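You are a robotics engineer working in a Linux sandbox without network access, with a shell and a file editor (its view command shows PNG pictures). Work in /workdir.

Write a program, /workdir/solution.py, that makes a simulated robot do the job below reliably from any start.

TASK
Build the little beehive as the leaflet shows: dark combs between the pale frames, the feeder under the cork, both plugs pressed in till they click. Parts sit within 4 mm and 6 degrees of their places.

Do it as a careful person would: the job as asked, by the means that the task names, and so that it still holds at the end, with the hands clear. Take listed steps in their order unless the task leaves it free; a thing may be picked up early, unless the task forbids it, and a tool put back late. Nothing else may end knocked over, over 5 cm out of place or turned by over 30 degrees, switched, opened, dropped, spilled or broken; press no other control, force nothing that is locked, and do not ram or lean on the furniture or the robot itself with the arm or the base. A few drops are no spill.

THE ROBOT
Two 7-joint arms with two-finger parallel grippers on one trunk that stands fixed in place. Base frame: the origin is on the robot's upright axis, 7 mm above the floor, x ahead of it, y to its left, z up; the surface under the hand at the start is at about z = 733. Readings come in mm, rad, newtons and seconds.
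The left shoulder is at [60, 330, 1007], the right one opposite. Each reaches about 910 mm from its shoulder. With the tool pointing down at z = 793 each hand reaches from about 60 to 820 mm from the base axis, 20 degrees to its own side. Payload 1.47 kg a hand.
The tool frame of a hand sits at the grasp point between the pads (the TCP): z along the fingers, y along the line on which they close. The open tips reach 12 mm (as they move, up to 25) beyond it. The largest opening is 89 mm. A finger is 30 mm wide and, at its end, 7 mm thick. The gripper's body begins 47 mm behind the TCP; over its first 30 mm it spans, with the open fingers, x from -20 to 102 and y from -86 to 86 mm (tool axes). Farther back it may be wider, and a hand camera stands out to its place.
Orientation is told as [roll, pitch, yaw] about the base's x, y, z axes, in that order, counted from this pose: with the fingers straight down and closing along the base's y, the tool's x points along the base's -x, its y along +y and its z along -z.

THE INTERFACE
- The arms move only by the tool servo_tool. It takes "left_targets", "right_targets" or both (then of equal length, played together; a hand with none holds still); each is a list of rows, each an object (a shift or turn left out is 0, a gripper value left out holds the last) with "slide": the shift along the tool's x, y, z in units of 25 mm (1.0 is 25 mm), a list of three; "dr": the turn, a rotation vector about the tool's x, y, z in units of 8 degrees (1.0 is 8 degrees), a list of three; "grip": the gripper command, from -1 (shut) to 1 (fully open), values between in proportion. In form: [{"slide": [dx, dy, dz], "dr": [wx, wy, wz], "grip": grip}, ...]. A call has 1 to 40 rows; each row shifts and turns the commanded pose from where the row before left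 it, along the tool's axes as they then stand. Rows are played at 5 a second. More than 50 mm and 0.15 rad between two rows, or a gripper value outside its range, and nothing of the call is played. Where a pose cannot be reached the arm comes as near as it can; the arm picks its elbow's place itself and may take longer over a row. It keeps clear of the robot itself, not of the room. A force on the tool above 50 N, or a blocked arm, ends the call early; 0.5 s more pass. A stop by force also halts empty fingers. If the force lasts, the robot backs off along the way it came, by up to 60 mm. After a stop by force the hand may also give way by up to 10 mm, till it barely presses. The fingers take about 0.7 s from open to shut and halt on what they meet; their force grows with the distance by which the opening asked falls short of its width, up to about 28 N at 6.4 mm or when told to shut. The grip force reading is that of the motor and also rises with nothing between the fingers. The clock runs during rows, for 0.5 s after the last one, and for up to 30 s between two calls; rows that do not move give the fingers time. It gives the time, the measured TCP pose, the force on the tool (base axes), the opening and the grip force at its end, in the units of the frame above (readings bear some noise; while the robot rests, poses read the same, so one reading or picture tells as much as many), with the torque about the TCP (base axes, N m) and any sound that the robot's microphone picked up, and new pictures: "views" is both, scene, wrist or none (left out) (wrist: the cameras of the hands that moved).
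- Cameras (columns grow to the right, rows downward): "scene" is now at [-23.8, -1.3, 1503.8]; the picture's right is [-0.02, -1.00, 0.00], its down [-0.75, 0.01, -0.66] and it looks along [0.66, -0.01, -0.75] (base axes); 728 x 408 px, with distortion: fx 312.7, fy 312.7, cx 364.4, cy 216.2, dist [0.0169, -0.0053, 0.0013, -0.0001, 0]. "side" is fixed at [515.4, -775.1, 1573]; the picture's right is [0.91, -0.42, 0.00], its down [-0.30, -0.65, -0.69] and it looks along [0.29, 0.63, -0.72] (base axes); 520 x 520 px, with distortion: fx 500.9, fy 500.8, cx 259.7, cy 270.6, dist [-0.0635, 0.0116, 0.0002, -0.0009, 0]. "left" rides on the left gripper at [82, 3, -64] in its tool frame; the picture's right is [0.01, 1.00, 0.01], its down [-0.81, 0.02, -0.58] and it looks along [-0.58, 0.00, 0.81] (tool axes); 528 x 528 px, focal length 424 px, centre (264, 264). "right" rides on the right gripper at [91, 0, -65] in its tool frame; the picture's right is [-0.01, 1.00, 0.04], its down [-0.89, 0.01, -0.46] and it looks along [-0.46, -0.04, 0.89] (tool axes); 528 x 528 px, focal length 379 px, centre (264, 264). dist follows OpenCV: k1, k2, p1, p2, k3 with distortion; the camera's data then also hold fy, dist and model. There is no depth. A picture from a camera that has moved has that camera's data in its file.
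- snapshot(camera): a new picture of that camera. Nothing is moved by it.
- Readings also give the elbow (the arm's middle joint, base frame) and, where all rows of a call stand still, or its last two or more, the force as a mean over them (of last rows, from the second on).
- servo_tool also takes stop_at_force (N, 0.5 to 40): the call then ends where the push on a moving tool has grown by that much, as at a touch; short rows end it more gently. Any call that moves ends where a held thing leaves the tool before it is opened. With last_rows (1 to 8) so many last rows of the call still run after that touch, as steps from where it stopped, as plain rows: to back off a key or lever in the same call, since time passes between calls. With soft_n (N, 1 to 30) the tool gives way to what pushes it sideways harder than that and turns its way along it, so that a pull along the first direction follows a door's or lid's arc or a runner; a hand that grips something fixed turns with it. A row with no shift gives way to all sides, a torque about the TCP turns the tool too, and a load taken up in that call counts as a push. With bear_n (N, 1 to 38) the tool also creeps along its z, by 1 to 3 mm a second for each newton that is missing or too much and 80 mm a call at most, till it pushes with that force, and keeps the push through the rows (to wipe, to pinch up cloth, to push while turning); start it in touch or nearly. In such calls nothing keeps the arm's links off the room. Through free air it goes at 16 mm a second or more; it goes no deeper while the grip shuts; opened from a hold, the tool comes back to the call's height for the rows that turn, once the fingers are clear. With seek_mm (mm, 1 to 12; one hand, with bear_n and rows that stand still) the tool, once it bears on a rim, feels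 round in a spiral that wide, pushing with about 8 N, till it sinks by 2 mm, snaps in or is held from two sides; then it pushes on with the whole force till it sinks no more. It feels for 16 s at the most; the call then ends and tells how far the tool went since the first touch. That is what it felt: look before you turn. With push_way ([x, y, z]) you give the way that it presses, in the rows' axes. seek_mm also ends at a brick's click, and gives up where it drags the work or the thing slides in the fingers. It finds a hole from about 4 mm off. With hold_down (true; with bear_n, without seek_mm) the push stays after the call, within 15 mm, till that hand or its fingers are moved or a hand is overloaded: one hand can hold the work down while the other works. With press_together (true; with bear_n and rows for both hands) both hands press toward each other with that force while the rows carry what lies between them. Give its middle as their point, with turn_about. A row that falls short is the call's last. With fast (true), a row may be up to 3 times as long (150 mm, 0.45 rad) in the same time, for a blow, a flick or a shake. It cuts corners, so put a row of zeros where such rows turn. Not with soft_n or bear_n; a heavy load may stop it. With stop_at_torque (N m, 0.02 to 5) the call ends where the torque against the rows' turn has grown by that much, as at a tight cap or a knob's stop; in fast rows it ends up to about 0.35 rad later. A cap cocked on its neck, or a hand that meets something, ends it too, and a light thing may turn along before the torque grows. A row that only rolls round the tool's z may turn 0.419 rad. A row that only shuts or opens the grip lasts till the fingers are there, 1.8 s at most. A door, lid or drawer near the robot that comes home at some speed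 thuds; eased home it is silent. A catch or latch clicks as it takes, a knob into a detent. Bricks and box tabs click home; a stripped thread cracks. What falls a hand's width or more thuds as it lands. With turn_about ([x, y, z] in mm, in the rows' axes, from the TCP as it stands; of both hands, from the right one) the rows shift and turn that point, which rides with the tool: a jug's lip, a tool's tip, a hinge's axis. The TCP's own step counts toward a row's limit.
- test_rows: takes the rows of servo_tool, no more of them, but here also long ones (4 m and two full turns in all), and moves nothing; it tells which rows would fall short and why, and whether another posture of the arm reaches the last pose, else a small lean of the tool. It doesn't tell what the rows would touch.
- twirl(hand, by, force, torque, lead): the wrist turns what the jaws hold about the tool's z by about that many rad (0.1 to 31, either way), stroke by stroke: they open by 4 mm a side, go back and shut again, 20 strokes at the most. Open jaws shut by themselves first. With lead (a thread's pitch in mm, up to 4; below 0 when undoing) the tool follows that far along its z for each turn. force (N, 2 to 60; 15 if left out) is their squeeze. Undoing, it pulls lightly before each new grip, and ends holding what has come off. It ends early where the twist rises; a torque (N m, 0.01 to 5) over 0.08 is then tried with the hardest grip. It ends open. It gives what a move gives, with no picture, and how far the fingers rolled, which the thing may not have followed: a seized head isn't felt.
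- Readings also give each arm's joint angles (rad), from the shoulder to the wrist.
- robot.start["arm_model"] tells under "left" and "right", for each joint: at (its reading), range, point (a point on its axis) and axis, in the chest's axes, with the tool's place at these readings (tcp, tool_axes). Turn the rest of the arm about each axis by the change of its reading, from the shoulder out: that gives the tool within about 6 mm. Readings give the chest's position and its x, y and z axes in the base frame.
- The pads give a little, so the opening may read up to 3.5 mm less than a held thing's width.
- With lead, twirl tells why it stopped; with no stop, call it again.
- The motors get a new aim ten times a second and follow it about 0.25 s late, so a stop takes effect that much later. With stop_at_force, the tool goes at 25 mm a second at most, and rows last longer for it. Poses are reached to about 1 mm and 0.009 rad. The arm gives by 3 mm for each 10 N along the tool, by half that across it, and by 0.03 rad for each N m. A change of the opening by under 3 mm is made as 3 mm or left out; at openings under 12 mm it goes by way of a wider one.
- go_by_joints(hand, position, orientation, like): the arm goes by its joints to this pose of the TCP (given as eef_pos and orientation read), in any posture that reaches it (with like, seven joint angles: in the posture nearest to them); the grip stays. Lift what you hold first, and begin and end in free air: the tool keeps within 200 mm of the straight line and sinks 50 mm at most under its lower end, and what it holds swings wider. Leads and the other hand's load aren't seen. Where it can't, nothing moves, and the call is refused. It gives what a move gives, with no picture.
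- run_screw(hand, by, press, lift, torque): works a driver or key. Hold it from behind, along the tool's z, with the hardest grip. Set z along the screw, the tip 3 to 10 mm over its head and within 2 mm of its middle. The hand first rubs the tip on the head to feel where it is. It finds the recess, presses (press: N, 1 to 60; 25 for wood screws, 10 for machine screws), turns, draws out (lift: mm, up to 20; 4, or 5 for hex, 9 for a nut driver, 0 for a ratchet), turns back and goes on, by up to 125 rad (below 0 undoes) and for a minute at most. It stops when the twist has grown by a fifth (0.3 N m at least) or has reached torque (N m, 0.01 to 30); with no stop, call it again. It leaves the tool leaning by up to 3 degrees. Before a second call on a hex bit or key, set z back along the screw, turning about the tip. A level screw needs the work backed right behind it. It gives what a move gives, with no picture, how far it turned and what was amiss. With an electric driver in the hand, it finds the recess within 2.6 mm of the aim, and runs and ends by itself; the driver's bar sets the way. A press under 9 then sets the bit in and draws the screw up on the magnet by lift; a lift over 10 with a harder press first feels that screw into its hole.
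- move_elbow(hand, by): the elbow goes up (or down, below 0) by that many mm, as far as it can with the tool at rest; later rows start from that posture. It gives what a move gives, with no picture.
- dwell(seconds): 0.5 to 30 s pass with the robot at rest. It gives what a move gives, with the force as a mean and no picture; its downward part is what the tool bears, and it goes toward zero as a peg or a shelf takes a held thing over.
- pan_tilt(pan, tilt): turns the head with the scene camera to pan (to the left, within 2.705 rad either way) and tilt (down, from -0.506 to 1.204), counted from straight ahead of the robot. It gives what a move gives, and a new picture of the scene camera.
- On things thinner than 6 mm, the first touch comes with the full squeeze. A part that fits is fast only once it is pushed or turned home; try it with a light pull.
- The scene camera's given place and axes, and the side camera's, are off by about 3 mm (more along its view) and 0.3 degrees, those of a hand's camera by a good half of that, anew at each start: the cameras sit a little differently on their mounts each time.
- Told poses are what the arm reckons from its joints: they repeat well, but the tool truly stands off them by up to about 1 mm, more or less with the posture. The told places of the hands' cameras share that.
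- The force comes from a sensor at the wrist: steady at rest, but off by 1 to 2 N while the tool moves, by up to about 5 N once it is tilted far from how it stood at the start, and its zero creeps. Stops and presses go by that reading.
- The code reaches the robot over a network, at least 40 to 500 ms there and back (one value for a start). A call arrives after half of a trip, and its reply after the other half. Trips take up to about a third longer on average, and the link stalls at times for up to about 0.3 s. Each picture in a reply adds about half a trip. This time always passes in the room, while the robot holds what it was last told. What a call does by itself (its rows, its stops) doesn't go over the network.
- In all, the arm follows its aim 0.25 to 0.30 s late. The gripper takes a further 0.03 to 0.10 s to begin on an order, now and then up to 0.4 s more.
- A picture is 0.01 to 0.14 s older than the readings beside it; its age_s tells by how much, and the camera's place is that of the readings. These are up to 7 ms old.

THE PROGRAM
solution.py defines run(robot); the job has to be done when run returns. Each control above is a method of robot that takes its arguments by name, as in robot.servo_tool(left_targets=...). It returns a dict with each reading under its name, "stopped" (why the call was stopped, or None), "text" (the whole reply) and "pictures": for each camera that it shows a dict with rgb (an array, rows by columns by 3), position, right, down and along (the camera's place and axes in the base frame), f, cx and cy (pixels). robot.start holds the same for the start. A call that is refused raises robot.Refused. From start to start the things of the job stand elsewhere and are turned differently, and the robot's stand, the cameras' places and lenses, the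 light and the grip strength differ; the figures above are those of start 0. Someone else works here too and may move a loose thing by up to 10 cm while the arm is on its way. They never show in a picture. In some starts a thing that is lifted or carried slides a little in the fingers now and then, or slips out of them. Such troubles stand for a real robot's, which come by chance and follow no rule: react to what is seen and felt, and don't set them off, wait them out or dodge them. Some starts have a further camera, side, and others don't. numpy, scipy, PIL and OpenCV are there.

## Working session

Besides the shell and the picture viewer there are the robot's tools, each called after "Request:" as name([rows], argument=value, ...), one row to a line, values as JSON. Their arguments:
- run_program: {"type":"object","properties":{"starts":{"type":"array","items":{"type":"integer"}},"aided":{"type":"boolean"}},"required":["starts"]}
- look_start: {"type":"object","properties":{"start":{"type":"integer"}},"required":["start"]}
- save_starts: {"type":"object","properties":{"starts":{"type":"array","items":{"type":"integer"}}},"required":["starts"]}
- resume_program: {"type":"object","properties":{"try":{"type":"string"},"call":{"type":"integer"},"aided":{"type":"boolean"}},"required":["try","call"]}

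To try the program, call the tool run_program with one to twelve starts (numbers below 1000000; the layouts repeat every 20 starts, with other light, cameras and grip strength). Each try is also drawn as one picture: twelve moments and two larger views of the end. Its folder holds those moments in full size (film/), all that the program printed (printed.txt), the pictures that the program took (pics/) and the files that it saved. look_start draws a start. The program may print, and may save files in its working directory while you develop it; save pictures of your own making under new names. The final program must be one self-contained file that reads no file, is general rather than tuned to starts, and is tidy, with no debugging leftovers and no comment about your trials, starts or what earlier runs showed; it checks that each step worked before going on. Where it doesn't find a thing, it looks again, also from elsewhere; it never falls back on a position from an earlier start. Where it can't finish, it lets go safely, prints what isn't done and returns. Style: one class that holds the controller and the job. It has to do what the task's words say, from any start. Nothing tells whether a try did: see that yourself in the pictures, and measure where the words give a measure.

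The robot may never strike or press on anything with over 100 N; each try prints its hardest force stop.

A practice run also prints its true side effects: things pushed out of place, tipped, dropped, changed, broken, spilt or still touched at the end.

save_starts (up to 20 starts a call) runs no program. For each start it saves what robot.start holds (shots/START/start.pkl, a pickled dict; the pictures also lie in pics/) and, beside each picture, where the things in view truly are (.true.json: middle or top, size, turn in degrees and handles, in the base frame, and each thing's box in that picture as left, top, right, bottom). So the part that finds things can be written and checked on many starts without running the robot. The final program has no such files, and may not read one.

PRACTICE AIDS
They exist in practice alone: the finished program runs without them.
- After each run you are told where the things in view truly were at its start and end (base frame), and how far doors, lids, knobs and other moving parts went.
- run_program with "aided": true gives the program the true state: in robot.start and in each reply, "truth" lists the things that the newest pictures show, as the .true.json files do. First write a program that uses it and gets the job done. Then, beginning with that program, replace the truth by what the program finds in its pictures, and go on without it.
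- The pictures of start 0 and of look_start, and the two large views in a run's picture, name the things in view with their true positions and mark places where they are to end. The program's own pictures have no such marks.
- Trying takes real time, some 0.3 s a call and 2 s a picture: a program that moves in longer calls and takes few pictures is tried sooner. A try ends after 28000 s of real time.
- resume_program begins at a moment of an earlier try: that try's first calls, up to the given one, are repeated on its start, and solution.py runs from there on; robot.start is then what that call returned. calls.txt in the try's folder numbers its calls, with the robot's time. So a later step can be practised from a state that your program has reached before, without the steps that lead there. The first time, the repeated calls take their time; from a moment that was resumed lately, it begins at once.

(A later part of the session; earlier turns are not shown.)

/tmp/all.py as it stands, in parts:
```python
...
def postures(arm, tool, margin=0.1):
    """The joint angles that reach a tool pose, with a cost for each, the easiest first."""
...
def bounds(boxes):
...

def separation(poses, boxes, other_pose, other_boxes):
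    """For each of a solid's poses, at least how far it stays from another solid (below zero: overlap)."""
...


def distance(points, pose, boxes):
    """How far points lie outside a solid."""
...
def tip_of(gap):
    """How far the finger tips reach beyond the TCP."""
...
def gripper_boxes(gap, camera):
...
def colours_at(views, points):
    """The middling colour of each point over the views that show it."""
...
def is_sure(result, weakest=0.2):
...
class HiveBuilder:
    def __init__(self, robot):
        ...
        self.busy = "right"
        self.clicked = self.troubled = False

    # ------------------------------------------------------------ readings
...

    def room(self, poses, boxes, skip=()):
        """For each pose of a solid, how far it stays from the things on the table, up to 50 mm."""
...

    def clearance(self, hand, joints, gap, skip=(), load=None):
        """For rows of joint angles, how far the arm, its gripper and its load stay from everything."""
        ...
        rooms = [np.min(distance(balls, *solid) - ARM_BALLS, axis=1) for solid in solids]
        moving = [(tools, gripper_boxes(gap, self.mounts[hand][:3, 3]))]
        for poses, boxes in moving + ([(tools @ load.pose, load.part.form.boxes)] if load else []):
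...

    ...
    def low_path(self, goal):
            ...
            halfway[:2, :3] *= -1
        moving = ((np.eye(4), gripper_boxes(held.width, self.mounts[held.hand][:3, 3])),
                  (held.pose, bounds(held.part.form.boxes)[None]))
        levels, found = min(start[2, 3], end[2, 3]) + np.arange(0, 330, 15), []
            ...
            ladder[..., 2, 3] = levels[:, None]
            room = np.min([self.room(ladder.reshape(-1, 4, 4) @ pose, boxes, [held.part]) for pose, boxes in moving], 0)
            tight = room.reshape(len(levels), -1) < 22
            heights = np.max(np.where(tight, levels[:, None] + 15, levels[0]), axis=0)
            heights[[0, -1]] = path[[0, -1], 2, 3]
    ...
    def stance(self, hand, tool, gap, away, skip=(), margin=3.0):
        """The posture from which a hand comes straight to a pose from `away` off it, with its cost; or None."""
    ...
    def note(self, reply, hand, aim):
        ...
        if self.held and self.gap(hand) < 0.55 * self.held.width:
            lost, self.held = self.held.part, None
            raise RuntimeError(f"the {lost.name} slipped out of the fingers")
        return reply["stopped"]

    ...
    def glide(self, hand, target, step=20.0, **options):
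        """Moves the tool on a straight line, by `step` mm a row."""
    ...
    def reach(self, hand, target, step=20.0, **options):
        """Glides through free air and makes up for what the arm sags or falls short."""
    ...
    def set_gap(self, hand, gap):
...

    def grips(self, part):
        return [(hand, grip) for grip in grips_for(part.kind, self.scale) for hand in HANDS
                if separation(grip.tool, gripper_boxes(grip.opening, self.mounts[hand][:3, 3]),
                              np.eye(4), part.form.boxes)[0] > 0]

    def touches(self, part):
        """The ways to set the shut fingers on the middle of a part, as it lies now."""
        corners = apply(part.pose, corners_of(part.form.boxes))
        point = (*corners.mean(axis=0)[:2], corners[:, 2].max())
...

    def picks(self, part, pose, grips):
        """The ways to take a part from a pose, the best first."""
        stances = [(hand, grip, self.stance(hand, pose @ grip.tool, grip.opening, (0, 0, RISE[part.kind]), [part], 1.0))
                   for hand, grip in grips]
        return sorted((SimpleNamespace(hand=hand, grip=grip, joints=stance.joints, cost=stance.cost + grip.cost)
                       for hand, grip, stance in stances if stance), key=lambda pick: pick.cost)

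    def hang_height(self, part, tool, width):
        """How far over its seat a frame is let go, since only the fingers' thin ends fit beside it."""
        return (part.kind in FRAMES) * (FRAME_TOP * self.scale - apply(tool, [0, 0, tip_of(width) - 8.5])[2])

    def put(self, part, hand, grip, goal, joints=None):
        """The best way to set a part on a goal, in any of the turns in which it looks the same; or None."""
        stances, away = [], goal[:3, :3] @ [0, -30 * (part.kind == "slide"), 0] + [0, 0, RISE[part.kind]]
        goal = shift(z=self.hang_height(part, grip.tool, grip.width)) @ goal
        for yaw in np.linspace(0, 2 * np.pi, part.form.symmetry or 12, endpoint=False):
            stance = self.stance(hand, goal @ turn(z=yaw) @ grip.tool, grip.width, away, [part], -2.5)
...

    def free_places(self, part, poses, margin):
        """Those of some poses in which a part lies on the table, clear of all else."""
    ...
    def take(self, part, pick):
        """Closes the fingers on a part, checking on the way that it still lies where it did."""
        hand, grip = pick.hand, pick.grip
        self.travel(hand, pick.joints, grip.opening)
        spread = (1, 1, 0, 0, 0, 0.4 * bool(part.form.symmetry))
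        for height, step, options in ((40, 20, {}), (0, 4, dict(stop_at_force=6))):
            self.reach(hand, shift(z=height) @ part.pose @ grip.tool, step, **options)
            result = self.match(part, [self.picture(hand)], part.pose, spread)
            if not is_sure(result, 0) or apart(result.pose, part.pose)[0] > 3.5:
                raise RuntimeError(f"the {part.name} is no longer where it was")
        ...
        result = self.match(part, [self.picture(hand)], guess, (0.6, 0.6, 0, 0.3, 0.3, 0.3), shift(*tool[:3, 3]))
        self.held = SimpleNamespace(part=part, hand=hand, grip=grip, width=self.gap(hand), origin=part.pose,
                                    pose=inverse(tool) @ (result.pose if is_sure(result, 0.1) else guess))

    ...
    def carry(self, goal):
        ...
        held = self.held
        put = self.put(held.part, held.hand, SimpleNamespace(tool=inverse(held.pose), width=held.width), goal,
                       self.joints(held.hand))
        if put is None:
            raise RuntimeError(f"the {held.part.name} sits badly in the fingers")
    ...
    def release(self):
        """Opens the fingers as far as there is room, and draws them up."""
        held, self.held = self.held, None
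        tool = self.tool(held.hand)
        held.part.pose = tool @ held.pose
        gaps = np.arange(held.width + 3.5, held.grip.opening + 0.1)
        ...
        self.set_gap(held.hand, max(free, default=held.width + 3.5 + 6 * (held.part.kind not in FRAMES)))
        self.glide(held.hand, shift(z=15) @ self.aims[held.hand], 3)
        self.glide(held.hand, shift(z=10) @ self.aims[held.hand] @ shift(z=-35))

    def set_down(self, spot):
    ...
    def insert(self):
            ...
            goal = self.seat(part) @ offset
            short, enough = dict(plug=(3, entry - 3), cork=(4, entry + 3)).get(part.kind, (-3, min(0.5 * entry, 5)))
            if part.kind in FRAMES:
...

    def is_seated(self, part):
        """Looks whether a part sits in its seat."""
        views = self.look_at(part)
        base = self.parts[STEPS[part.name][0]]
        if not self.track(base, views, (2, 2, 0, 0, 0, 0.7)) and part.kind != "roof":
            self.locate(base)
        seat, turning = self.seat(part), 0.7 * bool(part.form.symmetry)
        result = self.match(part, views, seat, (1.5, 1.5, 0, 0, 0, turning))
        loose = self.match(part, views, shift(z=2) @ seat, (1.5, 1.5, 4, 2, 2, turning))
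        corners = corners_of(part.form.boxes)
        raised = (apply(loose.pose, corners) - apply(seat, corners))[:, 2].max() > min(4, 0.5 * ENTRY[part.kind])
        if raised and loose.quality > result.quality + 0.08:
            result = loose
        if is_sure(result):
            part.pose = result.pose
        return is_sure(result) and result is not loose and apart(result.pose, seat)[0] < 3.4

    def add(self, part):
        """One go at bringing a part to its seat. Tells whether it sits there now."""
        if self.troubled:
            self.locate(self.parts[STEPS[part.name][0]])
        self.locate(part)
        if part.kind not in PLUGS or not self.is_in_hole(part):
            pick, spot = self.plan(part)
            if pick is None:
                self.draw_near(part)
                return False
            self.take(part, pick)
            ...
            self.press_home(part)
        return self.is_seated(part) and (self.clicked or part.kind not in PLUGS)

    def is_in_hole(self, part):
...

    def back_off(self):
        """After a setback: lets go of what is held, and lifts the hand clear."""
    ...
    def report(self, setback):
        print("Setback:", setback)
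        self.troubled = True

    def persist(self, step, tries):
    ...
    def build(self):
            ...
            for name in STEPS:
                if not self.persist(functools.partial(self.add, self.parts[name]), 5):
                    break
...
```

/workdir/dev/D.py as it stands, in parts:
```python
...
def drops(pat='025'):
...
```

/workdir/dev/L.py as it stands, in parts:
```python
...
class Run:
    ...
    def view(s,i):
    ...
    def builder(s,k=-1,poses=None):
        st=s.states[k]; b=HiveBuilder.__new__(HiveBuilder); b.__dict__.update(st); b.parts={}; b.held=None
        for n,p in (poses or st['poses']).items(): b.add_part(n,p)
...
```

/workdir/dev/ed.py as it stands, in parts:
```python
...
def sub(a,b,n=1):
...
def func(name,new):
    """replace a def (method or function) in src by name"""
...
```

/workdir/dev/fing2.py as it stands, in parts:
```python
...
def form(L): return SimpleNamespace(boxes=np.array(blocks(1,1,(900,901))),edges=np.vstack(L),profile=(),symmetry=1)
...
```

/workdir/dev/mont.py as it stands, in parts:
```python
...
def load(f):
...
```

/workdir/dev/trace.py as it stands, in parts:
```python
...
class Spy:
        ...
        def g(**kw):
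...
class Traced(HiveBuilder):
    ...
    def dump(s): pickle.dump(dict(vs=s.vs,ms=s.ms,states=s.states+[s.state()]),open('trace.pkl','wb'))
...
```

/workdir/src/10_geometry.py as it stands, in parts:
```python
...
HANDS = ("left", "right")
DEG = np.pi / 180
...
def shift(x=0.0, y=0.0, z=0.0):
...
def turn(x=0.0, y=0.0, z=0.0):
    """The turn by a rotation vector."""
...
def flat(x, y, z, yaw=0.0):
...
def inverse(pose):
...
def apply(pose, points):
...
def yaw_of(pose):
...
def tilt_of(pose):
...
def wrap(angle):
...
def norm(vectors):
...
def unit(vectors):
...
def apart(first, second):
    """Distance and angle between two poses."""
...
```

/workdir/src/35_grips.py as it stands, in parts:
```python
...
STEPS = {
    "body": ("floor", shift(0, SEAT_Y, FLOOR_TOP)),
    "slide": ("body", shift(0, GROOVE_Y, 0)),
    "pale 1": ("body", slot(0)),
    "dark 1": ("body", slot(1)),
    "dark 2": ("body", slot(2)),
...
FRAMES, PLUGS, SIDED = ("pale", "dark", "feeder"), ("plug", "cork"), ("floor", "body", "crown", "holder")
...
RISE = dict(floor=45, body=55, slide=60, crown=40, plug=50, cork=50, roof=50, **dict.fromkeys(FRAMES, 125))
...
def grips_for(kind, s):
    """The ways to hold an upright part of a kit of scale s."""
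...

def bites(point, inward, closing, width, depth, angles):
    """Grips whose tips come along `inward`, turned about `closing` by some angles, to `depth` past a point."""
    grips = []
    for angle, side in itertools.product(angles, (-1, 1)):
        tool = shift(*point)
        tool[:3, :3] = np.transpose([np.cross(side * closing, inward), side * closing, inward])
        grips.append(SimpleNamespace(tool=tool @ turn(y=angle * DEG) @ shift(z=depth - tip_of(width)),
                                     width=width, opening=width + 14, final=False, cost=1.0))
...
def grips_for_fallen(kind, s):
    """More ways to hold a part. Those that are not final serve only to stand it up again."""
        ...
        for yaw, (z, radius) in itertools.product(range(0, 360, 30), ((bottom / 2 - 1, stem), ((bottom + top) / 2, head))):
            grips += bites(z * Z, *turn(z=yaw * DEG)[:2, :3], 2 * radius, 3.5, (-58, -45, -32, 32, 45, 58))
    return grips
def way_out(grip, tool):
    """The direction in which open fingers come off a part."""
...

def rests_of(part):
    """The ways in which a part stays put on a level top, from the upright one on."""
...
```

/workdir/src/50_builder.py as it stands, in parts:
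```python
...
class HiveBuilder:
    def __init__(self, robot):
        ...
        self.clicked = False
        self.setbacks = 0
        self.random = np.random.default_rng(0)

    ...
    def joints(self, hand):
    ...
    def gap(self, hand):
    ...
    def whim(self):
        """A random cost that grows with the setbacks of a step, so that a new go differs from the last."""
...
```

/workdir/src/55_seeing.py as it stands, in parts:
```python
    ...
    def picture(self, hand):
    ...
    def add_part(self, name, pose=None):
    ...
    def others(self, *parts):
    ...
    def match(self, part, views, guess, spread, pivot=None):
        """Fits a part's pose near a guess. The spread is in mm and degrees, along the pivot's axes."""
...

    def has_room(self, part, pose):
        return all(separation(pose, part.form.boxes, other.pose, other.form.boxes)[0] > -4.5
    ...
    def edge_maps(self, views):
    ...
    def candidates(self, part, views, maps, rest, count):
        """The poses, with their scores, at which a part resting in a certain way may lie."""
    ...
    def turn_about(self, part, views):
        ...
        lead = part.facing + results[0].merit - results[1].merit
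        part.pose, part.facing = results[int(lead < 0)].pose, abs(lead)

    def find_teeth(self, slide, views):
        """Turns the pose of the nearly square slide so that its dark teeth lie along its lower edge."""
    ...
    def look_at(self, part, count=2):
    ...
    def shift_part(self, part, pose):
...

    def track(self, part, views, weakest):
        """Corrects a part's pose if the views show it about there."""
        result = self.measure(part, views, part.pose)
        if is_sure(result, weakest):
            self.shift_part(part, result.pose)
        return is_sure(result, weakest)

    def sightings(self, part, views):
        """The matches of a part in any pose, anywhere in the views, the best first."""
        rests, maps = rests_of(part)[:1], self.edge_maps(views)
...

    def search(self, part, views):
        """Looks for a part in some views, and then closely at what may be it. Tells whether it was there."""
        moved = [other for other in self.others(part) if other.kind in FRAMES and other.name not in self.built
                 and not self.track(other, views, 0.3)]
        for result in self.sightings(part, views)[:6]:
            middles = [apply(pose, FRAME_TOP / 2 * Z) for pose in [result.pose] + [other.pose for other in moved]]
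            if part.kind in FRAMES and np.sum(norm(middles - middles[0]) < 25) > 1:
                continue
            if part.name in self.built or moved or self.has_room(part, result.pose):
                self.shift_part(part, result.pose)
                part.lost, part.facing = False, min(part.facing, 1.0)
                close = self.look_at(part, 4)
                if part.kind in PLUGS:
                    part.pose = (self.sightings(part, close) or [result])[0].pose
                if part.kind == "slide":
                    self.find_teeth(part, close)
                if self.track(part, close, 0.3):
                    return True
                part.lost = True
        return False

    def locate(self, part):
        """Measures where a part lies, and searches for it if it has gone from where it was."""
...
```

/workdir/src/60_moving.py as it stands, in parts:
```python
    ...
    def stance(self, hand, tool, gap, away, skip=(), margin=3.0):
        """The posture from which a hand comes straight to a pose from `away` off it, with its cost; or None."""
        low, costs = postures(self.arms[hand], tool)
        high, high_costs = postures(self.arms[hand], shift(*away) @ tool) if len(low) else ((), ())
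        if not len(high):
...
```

```bash
cd /workdir/dev; python3 - <<'E'
from ed import *
sub('''        part.pose, part.facing = results[int(lead < 0)].pose, abs(lead)
''','''        part.facing = abs(lead)
        self.shift_part(part, results[int(lead < 0)].pose)
''')
func('has_room','''
    def has_room(self, part, pose, skip=()):
        return all(separation(pose, part.form.boxes, other.pose, other.form.boxes)[0] > -4.5
                   for other in self.others(part, *skip) if other.kind != "holder")
''')
func('track','''
    def track(self, part, views, weakest):
        """Corrects a part's pose if the views show it about there."""
        result = self.measure(part, views, part.pose)
        if not is_sure(result, weakest) or part.name in self.built and self.at_rest(part, result.pose) is None:
            return False
        self.shift_part(part, result.pose)
        return True
''')
func('search','''
    def search(self, part, views):
        """Looks for a part in some views, and then closely at what may be it. Tells whether it was there."""
        knocked = [other for other in self.others(part) if part.kind in FRAMES and other.kind in FRAMES
                   and other.name not in self.built and not self.track(other, views, 0.3)]
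        before = part.pose, part.lost
        for result in [result for result in self.sightings(part, views) if self.has_room(part, result.pose, knocked)
                       and all(norm(apply(other.pose - result.pose, 70 * Z)) > 20 for other in knocked)][:2]:
            self.shift_part(part, result.pose)
            part.lost = False
            close = self.look_at(part, 4)
            if part.kind in PLUGS:
                part.pose = (self.sightings(part, close) or [result])[0].pose
            if part.kind == "slide":
                self.find_teeth(part, close)
            if self.track(part, close, 0.3):
                part.facing = 0.0
                return True
            self.shift_part(part, before[0])
            part.lost = before[1]
        return False
''')
sub('''            lost, self.held = self.held.part, None
            raise RuntimeError(f"the {lost.name} slipped out of the fingers")''','''            held, self.held = self.held, None
            held.part.pose, held.part.lost = self.tool(hand) @ held.pose, True
            raise RuntimeError(f"the {held.part.name} slipped out of the fingers")''')
# ---- moving
sub('''            room = np.min([self.room(ladder.reshape(-1, 4, 4) @ pose, boxes, [held.part]) for pose, boxes in moving], 0)
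            tight = room.reshape(len(levels), -1) < 22
''','''            tight = False
            for pose, boxes in moving:
                tight |= self.room(ladder.reshape(-1, 4, 4) @ pose, boxes, [held.part]).reshape(len(levels), -1) < 22
                tight |= lowest(ladder @ pose, boxes) < self.table + 22
''')
sub('''def separation(poses''','''def lowest(poses, boxes):
    """The height of a solid's lowest corner."""
    return np.min(poses[..., 2, None, None, :3] * boxes, axis=-2).sum(axis=-1).min(axis=-1) + poses[..., 2, 3]


def separation(poses''')
# ---- planning
func('grips','''
    def grips(self, part):
        grips = grips_for(part.kind, self.scale)
        if tilt_of(part.pose) > 0.4:
            grips += grips_for_fallen(part.kind, self.scale)
        return [(hand, grip) for grip in grips for hand in HANDS
                if separation(grip.tool, self.gripper(hand, grip.opening), np.eye(4), part.form.boxes)[0] > 0]
''')
sub('gripper_boxes(gap, self.mounts[hand][:3, 3]))]','self.gripper(hand, gap))]')
sub('gripper_boxes(held.width, self.mounts[held.hand][:3, 3])),\n                  (held.pose','self.gripper(held.hand, held.width)), (held.pose')
sub('''    def room(self, poses''','''    def gripper(self, hand, gap):
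        return gripper_boxes(gap, self.mounts[hand][:3, 3])

    def room(self, poses''')
func('picks','''
    def picks(self, part, pose, grips):
        """The ways to take a part from a pose, the best first."""
        picks = []
        for hand, grip in grips:
            tool = pose @ grip.tool
            away = way_out(grip, tool) * (RISE[part.kind] if grip.final else 50)
            if tool[2, 2] < 0.2 and (stance := self.stance(hand, tool, grip.opening, away, [part], 0.0)):
                picks.append(SimpleNamespace(hand=hand, grip=grip, joints=stance.joints,
                                             cost=stance.cost + grip.cost + self.whim()))
        return sorted(picks, key=lambda pick: pick.cost)
''')
sub('goal = shift(z=self.hang_height(part, grip.tool, grip.width)) @ goal','goal = shift(z=grip.final * self.hang_height(part, grip.tool, grip.width)) @ goal')
func('plan','''
    def spots(self, part, rest):
        """Free places on the table for a part resting in a certain way, near to it and to its seat."""
        spots = np.array([flat(x, y, self.table, yaw * DEG) @ rest for x in range(340, 720, 30)
                          for y in range(-540, 541, 45) for yaw in range(0, 360, 30)])
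        spots = self.free_places(part, spots, 35)
        detours = sum(norm(spots[:, :2, 3] - pose[:2, 3]) for pose in (part.pose, self.seat(part)))
        return spots[np.argsort(detours + self.random.uniform(0, 400, len(spots)))[:120]]

    def plan(self, part):
        """How to take a part, and where to set it down for a new grip if it can't go straight to its seat."""
        grips, seat = self.grips(part), self.seat(part)
        picks = self.picks(part, part.pose, grips)
        direct = [(pick.cost + pick.grip.cost + put.cost, (pick, None)) for pick in picks
                  if pick.grip.final and (put := self.put(part, pick.hand, pick.grip, seat, pick.joints))]
        cost, choice = min(direct, key=lambda item: item[0], default=(np.inf, (None, None)))
        if not picks or cost < picks[0].cost + 5:
            return choice
        finals = sorted(((put.cost + 2 * grip.cost, hand, grip) for hand, grip in grips
                         if grip.final and grip.cost < 2 and (put := self.put(part, hand, grip, seat))),
                        key=lambda item: item[0])[:6]
        for index, rest in enumerate(rests_of(part)):
            if index and (cost < np.inf or tilt_of(rest) > tilt_of(part.pose) - 0.6):
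                break
            turns = rest @ np.array([turn(z=yaw) for yaw in like_turns(part)])
            fit = [pick for pick in picks
                   if lowest(turns @ pick.grip.tool, self.gripper(pick.hand, pick.grip.width)).max() > -2]
            for pick, spot in itertools.product(fit[:8], self.spots(part, rest)):
                put = pick.cost + 5 < cost and self.put(part, pick.hand, pick.grip, spot, pick.joints)
                if put and pick.cost + put.cost + 5 < cost:
                    onward = [1.0] if index else [again.cost + last for last, *final in finals
                                                  for again in self.picks(part, spot, [final])]
                    total = pick.cost + put.cost + min(onward, default=np.inf) + 4
                    if total < cost:
                        cost, choice = total, (pick, spot)
        return choice
''')
sub('for yaw in np.linspace(0, 2 * np.pi, part.form.symmetry or 12, endpoint=False):','for yaw in like_turns(part):')
sub('''def rests_of(part):''','''def like_turns(part):
    """The turns about its upright axis that leave a part looking the same."""
    return np.linspace(0, 2 * np.pi, part.form.symmetry or 12, endpoint=False)


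def rests_of(part):''')
sub('fit = [pick for pick in picks\n                   if','able = [pick for pick in picks\n                    if'); sub('fit[:8]','able[:8]')
sub('''        direct = [(pick.cost + pick.grip.cost + put.cost, (pick, None)) for pick in picks
                  if pick.grip.final and (put :=''','''        direct = [(pick.cost + pick.grip.cost + put.cost, (pick, None))
                  for pick in [pick for pick in picks if pick.grip.final][:30]
                  if (put :=''')
# ---- handling
sub('''            self.reach(hand, shift(z=height) @ part.pose @ grip.tool, step, **options)
            result = self.match(part, [self.picture(hand)], part.pose, spread)
            if not is_sure(result, 0) or apart(result.pose, part.pose)[0] > 3.5:''',
'''            self.reach(hand, shift(*height * way_out(grip, tool)) @ tool, step, **options)
            result = self.match(part, [self.picture(hand)], part.pose, spread)
            if result.pieces > 30 and (result.quality < 0.3 or apart(result.pose, part.pose)[0] > 3.5):''')
sub('''        hand, grip = pick.hand, pick.grip
        self.travel''','''        hand, grip, tool = pick.hand, pick.grip, part.pose @ pick.grip.tool
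        self.travel''')
sub('''        put = self.put(held.part, held.hand, SimpleNamespace(tool=inverse(held.pose), width=held.width), goal,
                       self.joints(held.hand))
''','''        grip = SimpleNamespace(tool=inverse(held.pose), width=held.width, final=held.grip.final)
        put = self.put(held.part, held.hand, grip, goal, self.joints(held.hand))
''')
sub('''        self.glide(held.hand, shift(z=15) @ self.aims[held.hand], 3)
        self.glide(held.hand, shift(z=10) @ self.aims[held.hand] @ shift(z=-35))''','''        self.glide(held.hand, shift(*21 * way_out(held.grip, tool)) @ self.aims[held.hand], 3)
        self.glide(held.hand, shift(z=5) @ self.aims[held.hand] @ shift(z=-35))''')
sub(''' width=self.gap(hand), origin=part.pose,''',''' width=self.gap(hand),''')
sub('get(part.kind, (-3, min(0.5 * entry, 5)))','get(part.kind, (-3, min(entry - 3.5, 5)))')
# ---- job
func('is_seated','''
    def is_seated(self, part):
        """Looks whether a part sits in its seat."""
        views = self.look_at(part, 2 + bool(self.setbacks))
        base = self.parts[STEPS[part.name][0]]
        if not self.track(base, views, 0.2) and part.kind != "roof":
            self.locate(base)
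        result = self.measure(part, views, self.seat(part), 1.5)
        if is_sure(result):
            part.pose = result.pose
        return is_sure(result) and self.is_at_seat(part)

    def is_at_seat(self, part):
        seat, rest = self.seat(part), self.at_rest(part, part.pose)
        return (rest is not None and apart(rest, seat)[0] < 3.4
                and abs(wrap(part.form.symmetry * (yaw_of(rest) - yaw_of(seat)))) < 0.1)
''')
sub('''        if self.troubled:
            self.locate(self.parts[STEPS[part.name][0]])
        self.locate(part)
''','''        self.locate(part)
        if self.setbacks:
            self.locate(self.parts[STEPS[part.name][0]])
        if part.kind not in PLUGS and self.is_at_seat(part) and self.is_seated(part):
            return True
''')
sub('''        return self.is_seated(part) and (self.clicked or part.kind not in PLUGS)
''','''        if not self.is_seated(part):
            raise RuntimeError(f"the {part.name} does not sit in its seat")
        if part.kind in PLUGS and not self.clicked and self.setbacks < 2:
            raise RuntimeError(f"the {part.name} did not click")
        return True
''')
func('back_off','''
    def put_aside(self):
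        """Sets the held part on a free place, or else on what is under it."""
        held = self.held
        self.glide(held.hand, shift(z=25) @ self.tool(held.hand), 5)
        with contextlib.suppress(RuntimeError, LookupError):
            for spot in self.spots(held.part, np.eye(4)):
                if self.put(held.part, held.hand, held.grip, spot):
                    self.set_down(spot)
                    break
        if self.held:
            self.glide(held.hand, shift(z=-300) @ self.tool(held.hand), 4, stop_at_force=4)
            self.release()

    def back_off(self):
        """After a setback: lets go of what is held, and lifts the hand clear."""
        hand = self.busy
        if self.held:
            self.put_aside()
        elif hand and self.clearance(hand, self.joints(hand), self.gap(hand))[0] < 25:
            tool = self.tool(hand)
            self.set_gap(hand, min(self.gap(hand) + 4, 89))
            self.glide(hand, shift(*45 * unit(Z * (abs(tool[2, 1]) < 0.5) - 0.3 * tool[:3, 2])) @ tool, 8)
''')
sub('''        self.troubled = True
''','''        self.setbacks += 1
''')
sub('self.troubled = False\n        for _ in range(tries):','self.setbacks = 0\n        for _ in range(tries):')
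sub('if self.troubled:','if self.setbacks:')
sub('self.parts[name]), 5)','self.parts[name]), 10)')
sub("b.parts={}; b.held=None","b.parts={}; b.held=None",0)
s=open('L.py').read().replace("b.parts={}; b.held=None","b.parts={}; b.held=None; b.setbacks=0; b.random=np.random.default_rng(0)"); open('L.py','w').write(s)
E
cat > c3.py <<'E'
from D import *
all_=list(drops())
for n in map(int,sys.argv[1:]):
    r,k,st,c,t=all_[n]; B=r.builder(k); vs=[r.view(i) for i in st['views']]; p=B.add_part(st['drop'],st['at']); p.lost=True; t0=time.time()
    f=f'/tmp/sight{n}.pkl'
    if not os.path.exists(f): pickle.dump([x for x in B.sightings(p,vs) if B.has_room(p,x.pose)],open(f,'wb'))
    rs=pickle.load(open(f,'rb')); t1=time.time()
    mid=lambda x:apply(x.pose,bounds(p.form.boxes).mean(0))
    hit=[i for i,x in enumerate(rs) if norm(mid(x)-t['centre'])<20]
    s=f"{n} {st['drop']} t{t['tilt']} z{t['centre'][2]-B.table:.0f} {t1-t0:.0f}s n{len(rs)}"
    if hit:
        x=rs[hit[0]]; p.pose=x.pose; p.lost=False
        if p.kind=='slide': B.find_teeth(p,vs)
        pick,spot=B.plan(p)
        s+=f" #{hit[0]} q{x.quality:.2f} w{x.weakest:.2f} e{norm(mid(x)-t['centre']):.0f} t{tilt_of(p.pose)/DEG:.0f} plan {time.time()-t1:.0f}s "+(f"{pick.hand[0]} w{pick.grip.width:.0f} c{pick.cost:.1f} "+('direct' if spot is None else f'{spot[:2,3].round()} t{tilt_of(spot)/DEG:.0f}') if pick else f'NONE {len(B.picks(p,p.pose,B.grips(p)))} at {mid(x)[:2].round()}')
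    elif rs: s+=f" MISS q{rs[0].quality:.2f} w{rs[0].weakest:.2f}"
    print(s,flush=True)
E
(timeout 560 python3 c3.py $(seq 1 2 46) > /tmp/o1 2>&1 & timeout 560 python3 c3.py $(seq 2 2 46) > /tmp/o2 2>&1; wait); sort -n /tmp/o1 /tmp/o2
```

```text
1 pale 1 t89 z9 10s n5 #0 q0.66 w0.58 e2 t90 plan 2s l w8 c3.1 [430. 225.] t0
2 dark 1 t36 z137 11s n10 #0 q0.61 w0.54 e1 t36 plan 1s l w18 c0.4 direct
3 pale 2 t89 z9 9s n10 #0 q0.75 w0.66 e3 t89 plan 2s r w8 c3.0 [ 400. -270.] t0
4 slide t0 z28 5s n7 #0 q0.53 w0.43 e2 t0 plan 0s r w59 c1.7 direct
5 pale 1 t91 z24 12s n7 #0 q0.62 w0.62 e2 t90 plan 1s r w9 c1.3 [ 370. -270.] t0
6 dark 1 t89 z30 13s n8 #0 q0.67 w0.63 e1 t89 plan 0s NONE 0 at [432. -25.]
7 dark 2 t145 z95 14s n10 #0 q0.67 w0.59 e0 t145 plan 0s NONE 0 at [452. -25.]
8 slide t0 z42 5s n6 #0 q0.66 w0.49 e2 t1 plan 0s l w60 c1.0 direct
9 pale 1 t91 z12 9s n7 #0 q0.67 w0.59 e1 t91 plan 2s r w9 c2.1 [ 370. -360.] t0
10 dark 1 t80 z22 11s n6 #0 q0.69 w0.60 e1 t80 plan 4s r w9 c1.2 [ 370. -225.] t0
11 dark 2 t0 z164 10s n4 #0 q0.61 w0.54 e1 t0 plan 0s r w19 c0.1 direct
12 plug t90 z10 3s n9 #0 q0.58 w0.53 e1 t91 plan 1s NONE 0 at [594. 124.]
13 cork t180 z8 3s n12 #0 q0.64 w0.55 e2 t180 plan 26s l w24 c1.6 [520. 225.] t90
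14 slide t90 z3 5s n4 #0 q0.62 w0.45 e1 t88 plan 0s NONE 0 at [662. 248.]
15 pale 1 t82 z83 9s n2 #0 q0.65 w0.54 e1 t82 plan 3s r w16 c1.2 [ 370. -315.] t0
16 dark 2 t92 z21 9s n7 #0 q0.78 w0.72 e1 t92 plan 0s NONE 0 at [ 468. -171.]
17 dark 3 t89 z9 8s n9 #2 q0.73 w0.63 e1 t89 plan 3s r w8 c2.0 [ 370. -225.] t0
18 pale 2 t96 z21 9s n7 #3 q0.75 w0.72 e1 t95 plan 1s r w8 c1.3 [ 370. -225.] t0
19 feeder t0 z62 9s n1 #0 q0.73 w0.64 e1 t0 plan 0s r w18 c0.1 direct
20 plug t180 z12 3s n7 #0 q0.51 w0.40 e1 t178 plan 5s l w12 c2.1 [670.  90.] t90
21 slide t90 z24 5s n3 #0 q0.55 w0.40 e1 t90 plan 0s NONE 0 at [425.  64.]
22 pale 1 t89 z9 10s n9 #0 q0.71 w0.64 e2 t89 plan 3s l w9 c2.3 [400. 315.] t0
23 dark 2 t83 z53 11s n6 #0 q0.66 w0.54 e0 t83 plan 1s r w17 c2.2 [ 460. -180.] t0
24 dark 3 t21 z48 12s n9 #2 q0.70 w0.62 e1 t21 plan 0s r w19 c1.5 direct
25 pale 2 t144 z39 12s n9 MISS q0.67 w0.58
26 plug t69 z10 3s n0
27 cork t180 z9 3s n9 #0 q0.54 w0.44 e1 t178 plan 20s l w23 c1.5 [610. 225.] t90
28 slide t89 z11 6s n4 #0 q0.79 w0.72 e2 t88 plan 3s l w59 c3.1 [610. 315.] t0
29 pale 1 t33 z73 13s n4 #0 q0.65 w0.58 e1 t32 plan 1s r w9 c1.5 [ 370. -315.] t0
30 dark 2 t0 z84 17s n6 #0 q0.64 w0.63 e2 t0 plan 0s r w19 c4.1 direct
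31 dark 3 t39 z118 15s n6 #0 q0.61 w0.54 e1 t39 plan 6s r w17 c1.1 [ 430. -135.] t0
32 pale 2 t33 z73 13s n2 #0 q0.64 w0.56 e1 t33 plan 1s r w9 c1.4 [ 370. -180.] t0
33 feeder t0 z84 23s n2 #0 q0.66 w0.62 e1 t0 plan 0s NONE 0 at [426. 147.]
34 plug t69 z10 3s n13 #0 q0.72 w0.64 e1 t71 plan 2s NONE 4 at [504. 231.]
35 cork t180 z31 2s n7 #0 q0.51 w0.39 e2 t178 plan 1s NONE 0 at [369.  81.]
36 slide t90 z3 4s n3 #0 q0.63 w0.43 e1 t93 plan 0s l w57 c3.0 direct
37 pale 1 t90 z113 10s n3 #0 q0.59 w0.51 e1 t90 plan 3s r w9 c1.2 [ 430. -270.] t0
38 dark 1 t180 z47 8s n8 #2 q0.54 w0.47 e1 t180 plan 5s r w17 c1.1 [ 460. -270.] t82
39 dark 3 t0 z91 8s n3 #0 q0.55 w0.39 e1 t1 plan 0s r w18 c0.1 direct
40 plug t90 z10 3s n4 #0 q0.59 w0.51 e1 t91 plan 2s NONE 4 at [566. 121.]
41 slide t71 z13 8s n6 #0 q0.55 w0.44 e1 t70 plan 1s NONE 5 at [473. 155.]
42 pale 1 t89 z120 11s n3 #0 q0.59 w0.47 e2 t88 plan 2s r w9 c1.1 [ 400. -270.] t0
43 dark 2 t161 z48 10s n4 #3 q0.49 w0.45 e2 t160 plan 4s r w17 c1.5 [ 430. -270.] t82
44 pale 2 t36 z143 9s n3 #0 q0.51 w0.43 e2 t36 plan 1s l w19 c0.4 direct
45 feeder t90 z28 8s n1 #0 q0.54 w0.46 e2 t90 plan 2s r w9 c1.2 [ 430. -315.] t0
46 plug t69 z9 4s n34 #0 q0.56 w0.53 e2 t85 plan 5s NONE 7 at [317. 464.]
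```

```bash
cd /workdir/dev; python3 - <<'E'
from ed import *
sub('def bites(point, inward, closing, width, depth, angles):','def bites(point, inward, closing, width, depth, angles, offsets=(0,)):')
sub('for angle, side in itertools.product(angles, (-1, 1)):','for angle, offset, side in itertools.product(angles, offsets, (-1, 1)):')
sub('@ shift(z=depth - tip_of(width)),','@ shift(offset, 0, depth - tip_of(width)),')
sub('2 * radius, 3.5, (-58, -45, -32, 32, 45, 58))','2 * radius, 4.5, (-58, -32, 32, 58), (-8, -3, 3, 8))')
sub('''        low, costs = postures(self.arms[hand], tool)
''','''        if tool[2, 2] > 0.2 or lowest(tool, self.gripper(hand, gap)) < self.table + margin:
            return None
        low, costs = postures(self.arms[hand], tool)
''')
sub('if tool[2, 2] < 0.2 and (stance := self.stance(hand, tool, grip.opening, away, [part], 0.0)):','if stance := self.stance(hand, tool, grip.opening, away, [part], 0.0):')
E
(python3 c3.py 12 13 20 27 > /tmp/o1 2>&1 & python3 c3.py 34 40 46 > /tmp/o2 2>&1; wait); cat /tmp/o1 /tmp/o2; python3 - <<'E'
from D import *
a=list(drops())
r,k,st,c,t=a[26]; B=r.builder(k); vs=[r.view(i) for i in st['views']]; p=B.add_part('plug',st['at']); p.lost=True
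print(t['centre'],colours_at(vs,np.array([t['centre']])), {o.name:o.pose[:2,3].round() for o in B.others() if norm(o.pose[:2,3]-t['centre'][:2])<120})
maps=B.edge_maps(vs)
for rest in rests_of(p):
    for pose,sc in B.candidates(p,vs,maps,rest,3): m=B.measure(p,vs,pose); print(round(tilt_of(rest)/DEG),pose[:3,3],round(sc,2),round(m.quality,2),round(m.weakest,2))
E
```

```text
12 plug t90 z10 0s n9 #0 q0.58 w0.53 e1 t91 plan 0s NONE 0 at [594. 124.]
13 cork t180 z8 0s n12 #0 q0.64 w0.55 e2 t180 plan 7s l w24 c1.8 [670.  90.] t90
20 plug t180 z12 0s n7 #0 q0.51 w0.40 e1 t178 plan 4s l w12 c1.9 [670.  90.] t90
27 cork t180 z9 0s n9 #0 q0.54 w0.44 e1 t178 plan 5s l w23 c1.7 [640. 180.] t90
34 plug t69 z10 0s n13 #0 q0.72 w0.64 e1 t71 plan 2s NONE 10 at [504. 231.]
40 plug t90 z10 0s n4 #0 q0.59 w0.51 e1 t91 plan 1s NONE 10 at [566. 121.]
46 plug t69 z9 0s n34 #0 q0.56 w0.53 e2 t85 plan 18s NONE 25 at [317. 464.]
[456.0, 300.0, 743.0] [[4.54 1.29 0.54]] {'holder': array([530., 292.])}
0 [456.   300.   733.02] 0.35 0.3 0.27
69 [ 756.   -220.    738.57] 1.07 0.28 0.36
69 [ 732.   -228.    738.57] 0.95 0.31 0.31
69 [ 732.   -228.    738.57] 0.86 0.14 0.16
90 [ 760.   -260.    743.58] 0.69 0.31 0.71
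90 [ 700.   -128.    743.58] 0.56 0.27 0.23
90 [ 708.   -152.    743.58] 0.5 0.21 0.22
180 [456.   304.   756.98] 0.35 0.35 0.29
```

```bash
cd /workdir/dev; python3 - <<'E'
from D import *
a=list(drops())
for n in (12,34,40,46):
    r,k,st,c,t=a[n]; B=r.builder(k); p=B.add_part('plug',pickle.load(open(f'/tmp/sight{n}.pkl','rb'))[0].pose)
    print(n,p.pose[2,:]-[0,0,0,B.table],p.pose[:2,2],{o.name:round(distance(p.pose[:3,3],o.pose,o.form.boxes)) for o in B.others() if distance(p.pose[:3,3],o.pose,o.form.boxes)<150})
    turns=np.array([turn(z=y) for y in like_turns(p)])
    print([(k.hand[0],round(k.grip.width),round(180-tilt_of(p.pose@k.grip.tool)/DEG),round(180-tilt_of(k.grip.tool)/DEG),round(lowest(turns@k.grip.tool,B.gripper(k.hand,k.grip.width)).max())) for k in B.picks(p,p.pose,B.grips(p))][:12])
    print('free', sorted([(round(min(lowest(p.pose@g.tool,B.gripper(h,g.opening))-B.table,lowest(g.tool,B.gripper(h,g.width))),1),round(180-tilt_of(g.tool)/DEG),h[0]) for h,g in B.grips(p)])[-4:])
E
```

```text
12 [-1.    0.   -0.01 11.1 ] [-0.99 -0.12] {'crown': 109, 'floor': 74, 'body': 105, 'feeder': 130, 'cork': 79, 'holder': 53, 'plug': 2}
[]
free [(np.float64(0.9), 58, 'l'), (np.float64(0.9), 58, 'r'), (np.float64(2.7), 32, 'l'), (np.float64(2.7), 32, 'r')]
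34 [-0.95  0.02  0.32  5.72] [-0.94  0.11] {'floor': 70, 'body': 71, 'holder': 75, 'plug': 1}
[('l', 13, 13, 58, -63), ('r', 13, 13, 58, -16), ('r', 13, 13, 58, -60), ('l', 13, 13, 58, -16), ('l', 13, 13, 58, -59), ('r', 13, 13, 58, -56), ('r', 13, 13, 58, -12), ('l', 22, 51, 122, -119), ('l', 13, 13, 58, -12), ('l', 22, 51, 122, -124)]
free [(np.float64(2.6), 32, 'l'), (np.float64(2.6), 32, 'r'), (np.float64(3.6), 58, 'l'), (np.float64(3.6), 58, 'r')]
40 [-1.    0.   -0.02 10.64] [-0.28 -0.96] {'crown': 85, 'floor': 70, 'body': 88, 'pale 2': 149, 'holder': 115, 'plug': 1}
[('l', 21, 31, 122, -141), ('l', 21, 31, 122, -120), ('l', 12, 31, 122, -132), ('l', 12, 31, 122, -153), ('l', 21, 57, 148, -177), ('l', 12, 57, 148, -189), ('l', 21, 31, 122, -124), ('l', 21, 31, 122, -145), ('l', 12, 31, 122, -157), ('l', 12, 31, 122, -136)]
free [(np.float64(0.2), 58, 'l'), (np.float64(0.2), 58, 'r'), (np.float64(2.0), 32, 'l'), (np.float64(2.0), 32, 'r')]
46 [-1.    0.    0.08  9.48] [0.19 0.98] {'plug': 1}
[('l', 21, 27, 58, -4), ('l', 21, 27, 58, -48), ('l', 21, 27, 58, 0), ('l', 21, 53, 32, 2), ('l', 21, 27, 58, -44), ('l', 13, 27, 58, -16), ('l', 13, 27, 58, -61), ('l', 13, 53, 32, -10), ('l', 13, 27, 58, -12), ('l', 13, 27, 58, -57), ('l', 21, 63, 148, -177), ('r', 21, 63, 148, -177)]
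free [(np.float64(0.5), 58, 'l'), (np.float64(0.5), 58, 'r'), (np.float64(2.3), 32, 'l'), (np.float64(2.3), 32, 'r')]
```

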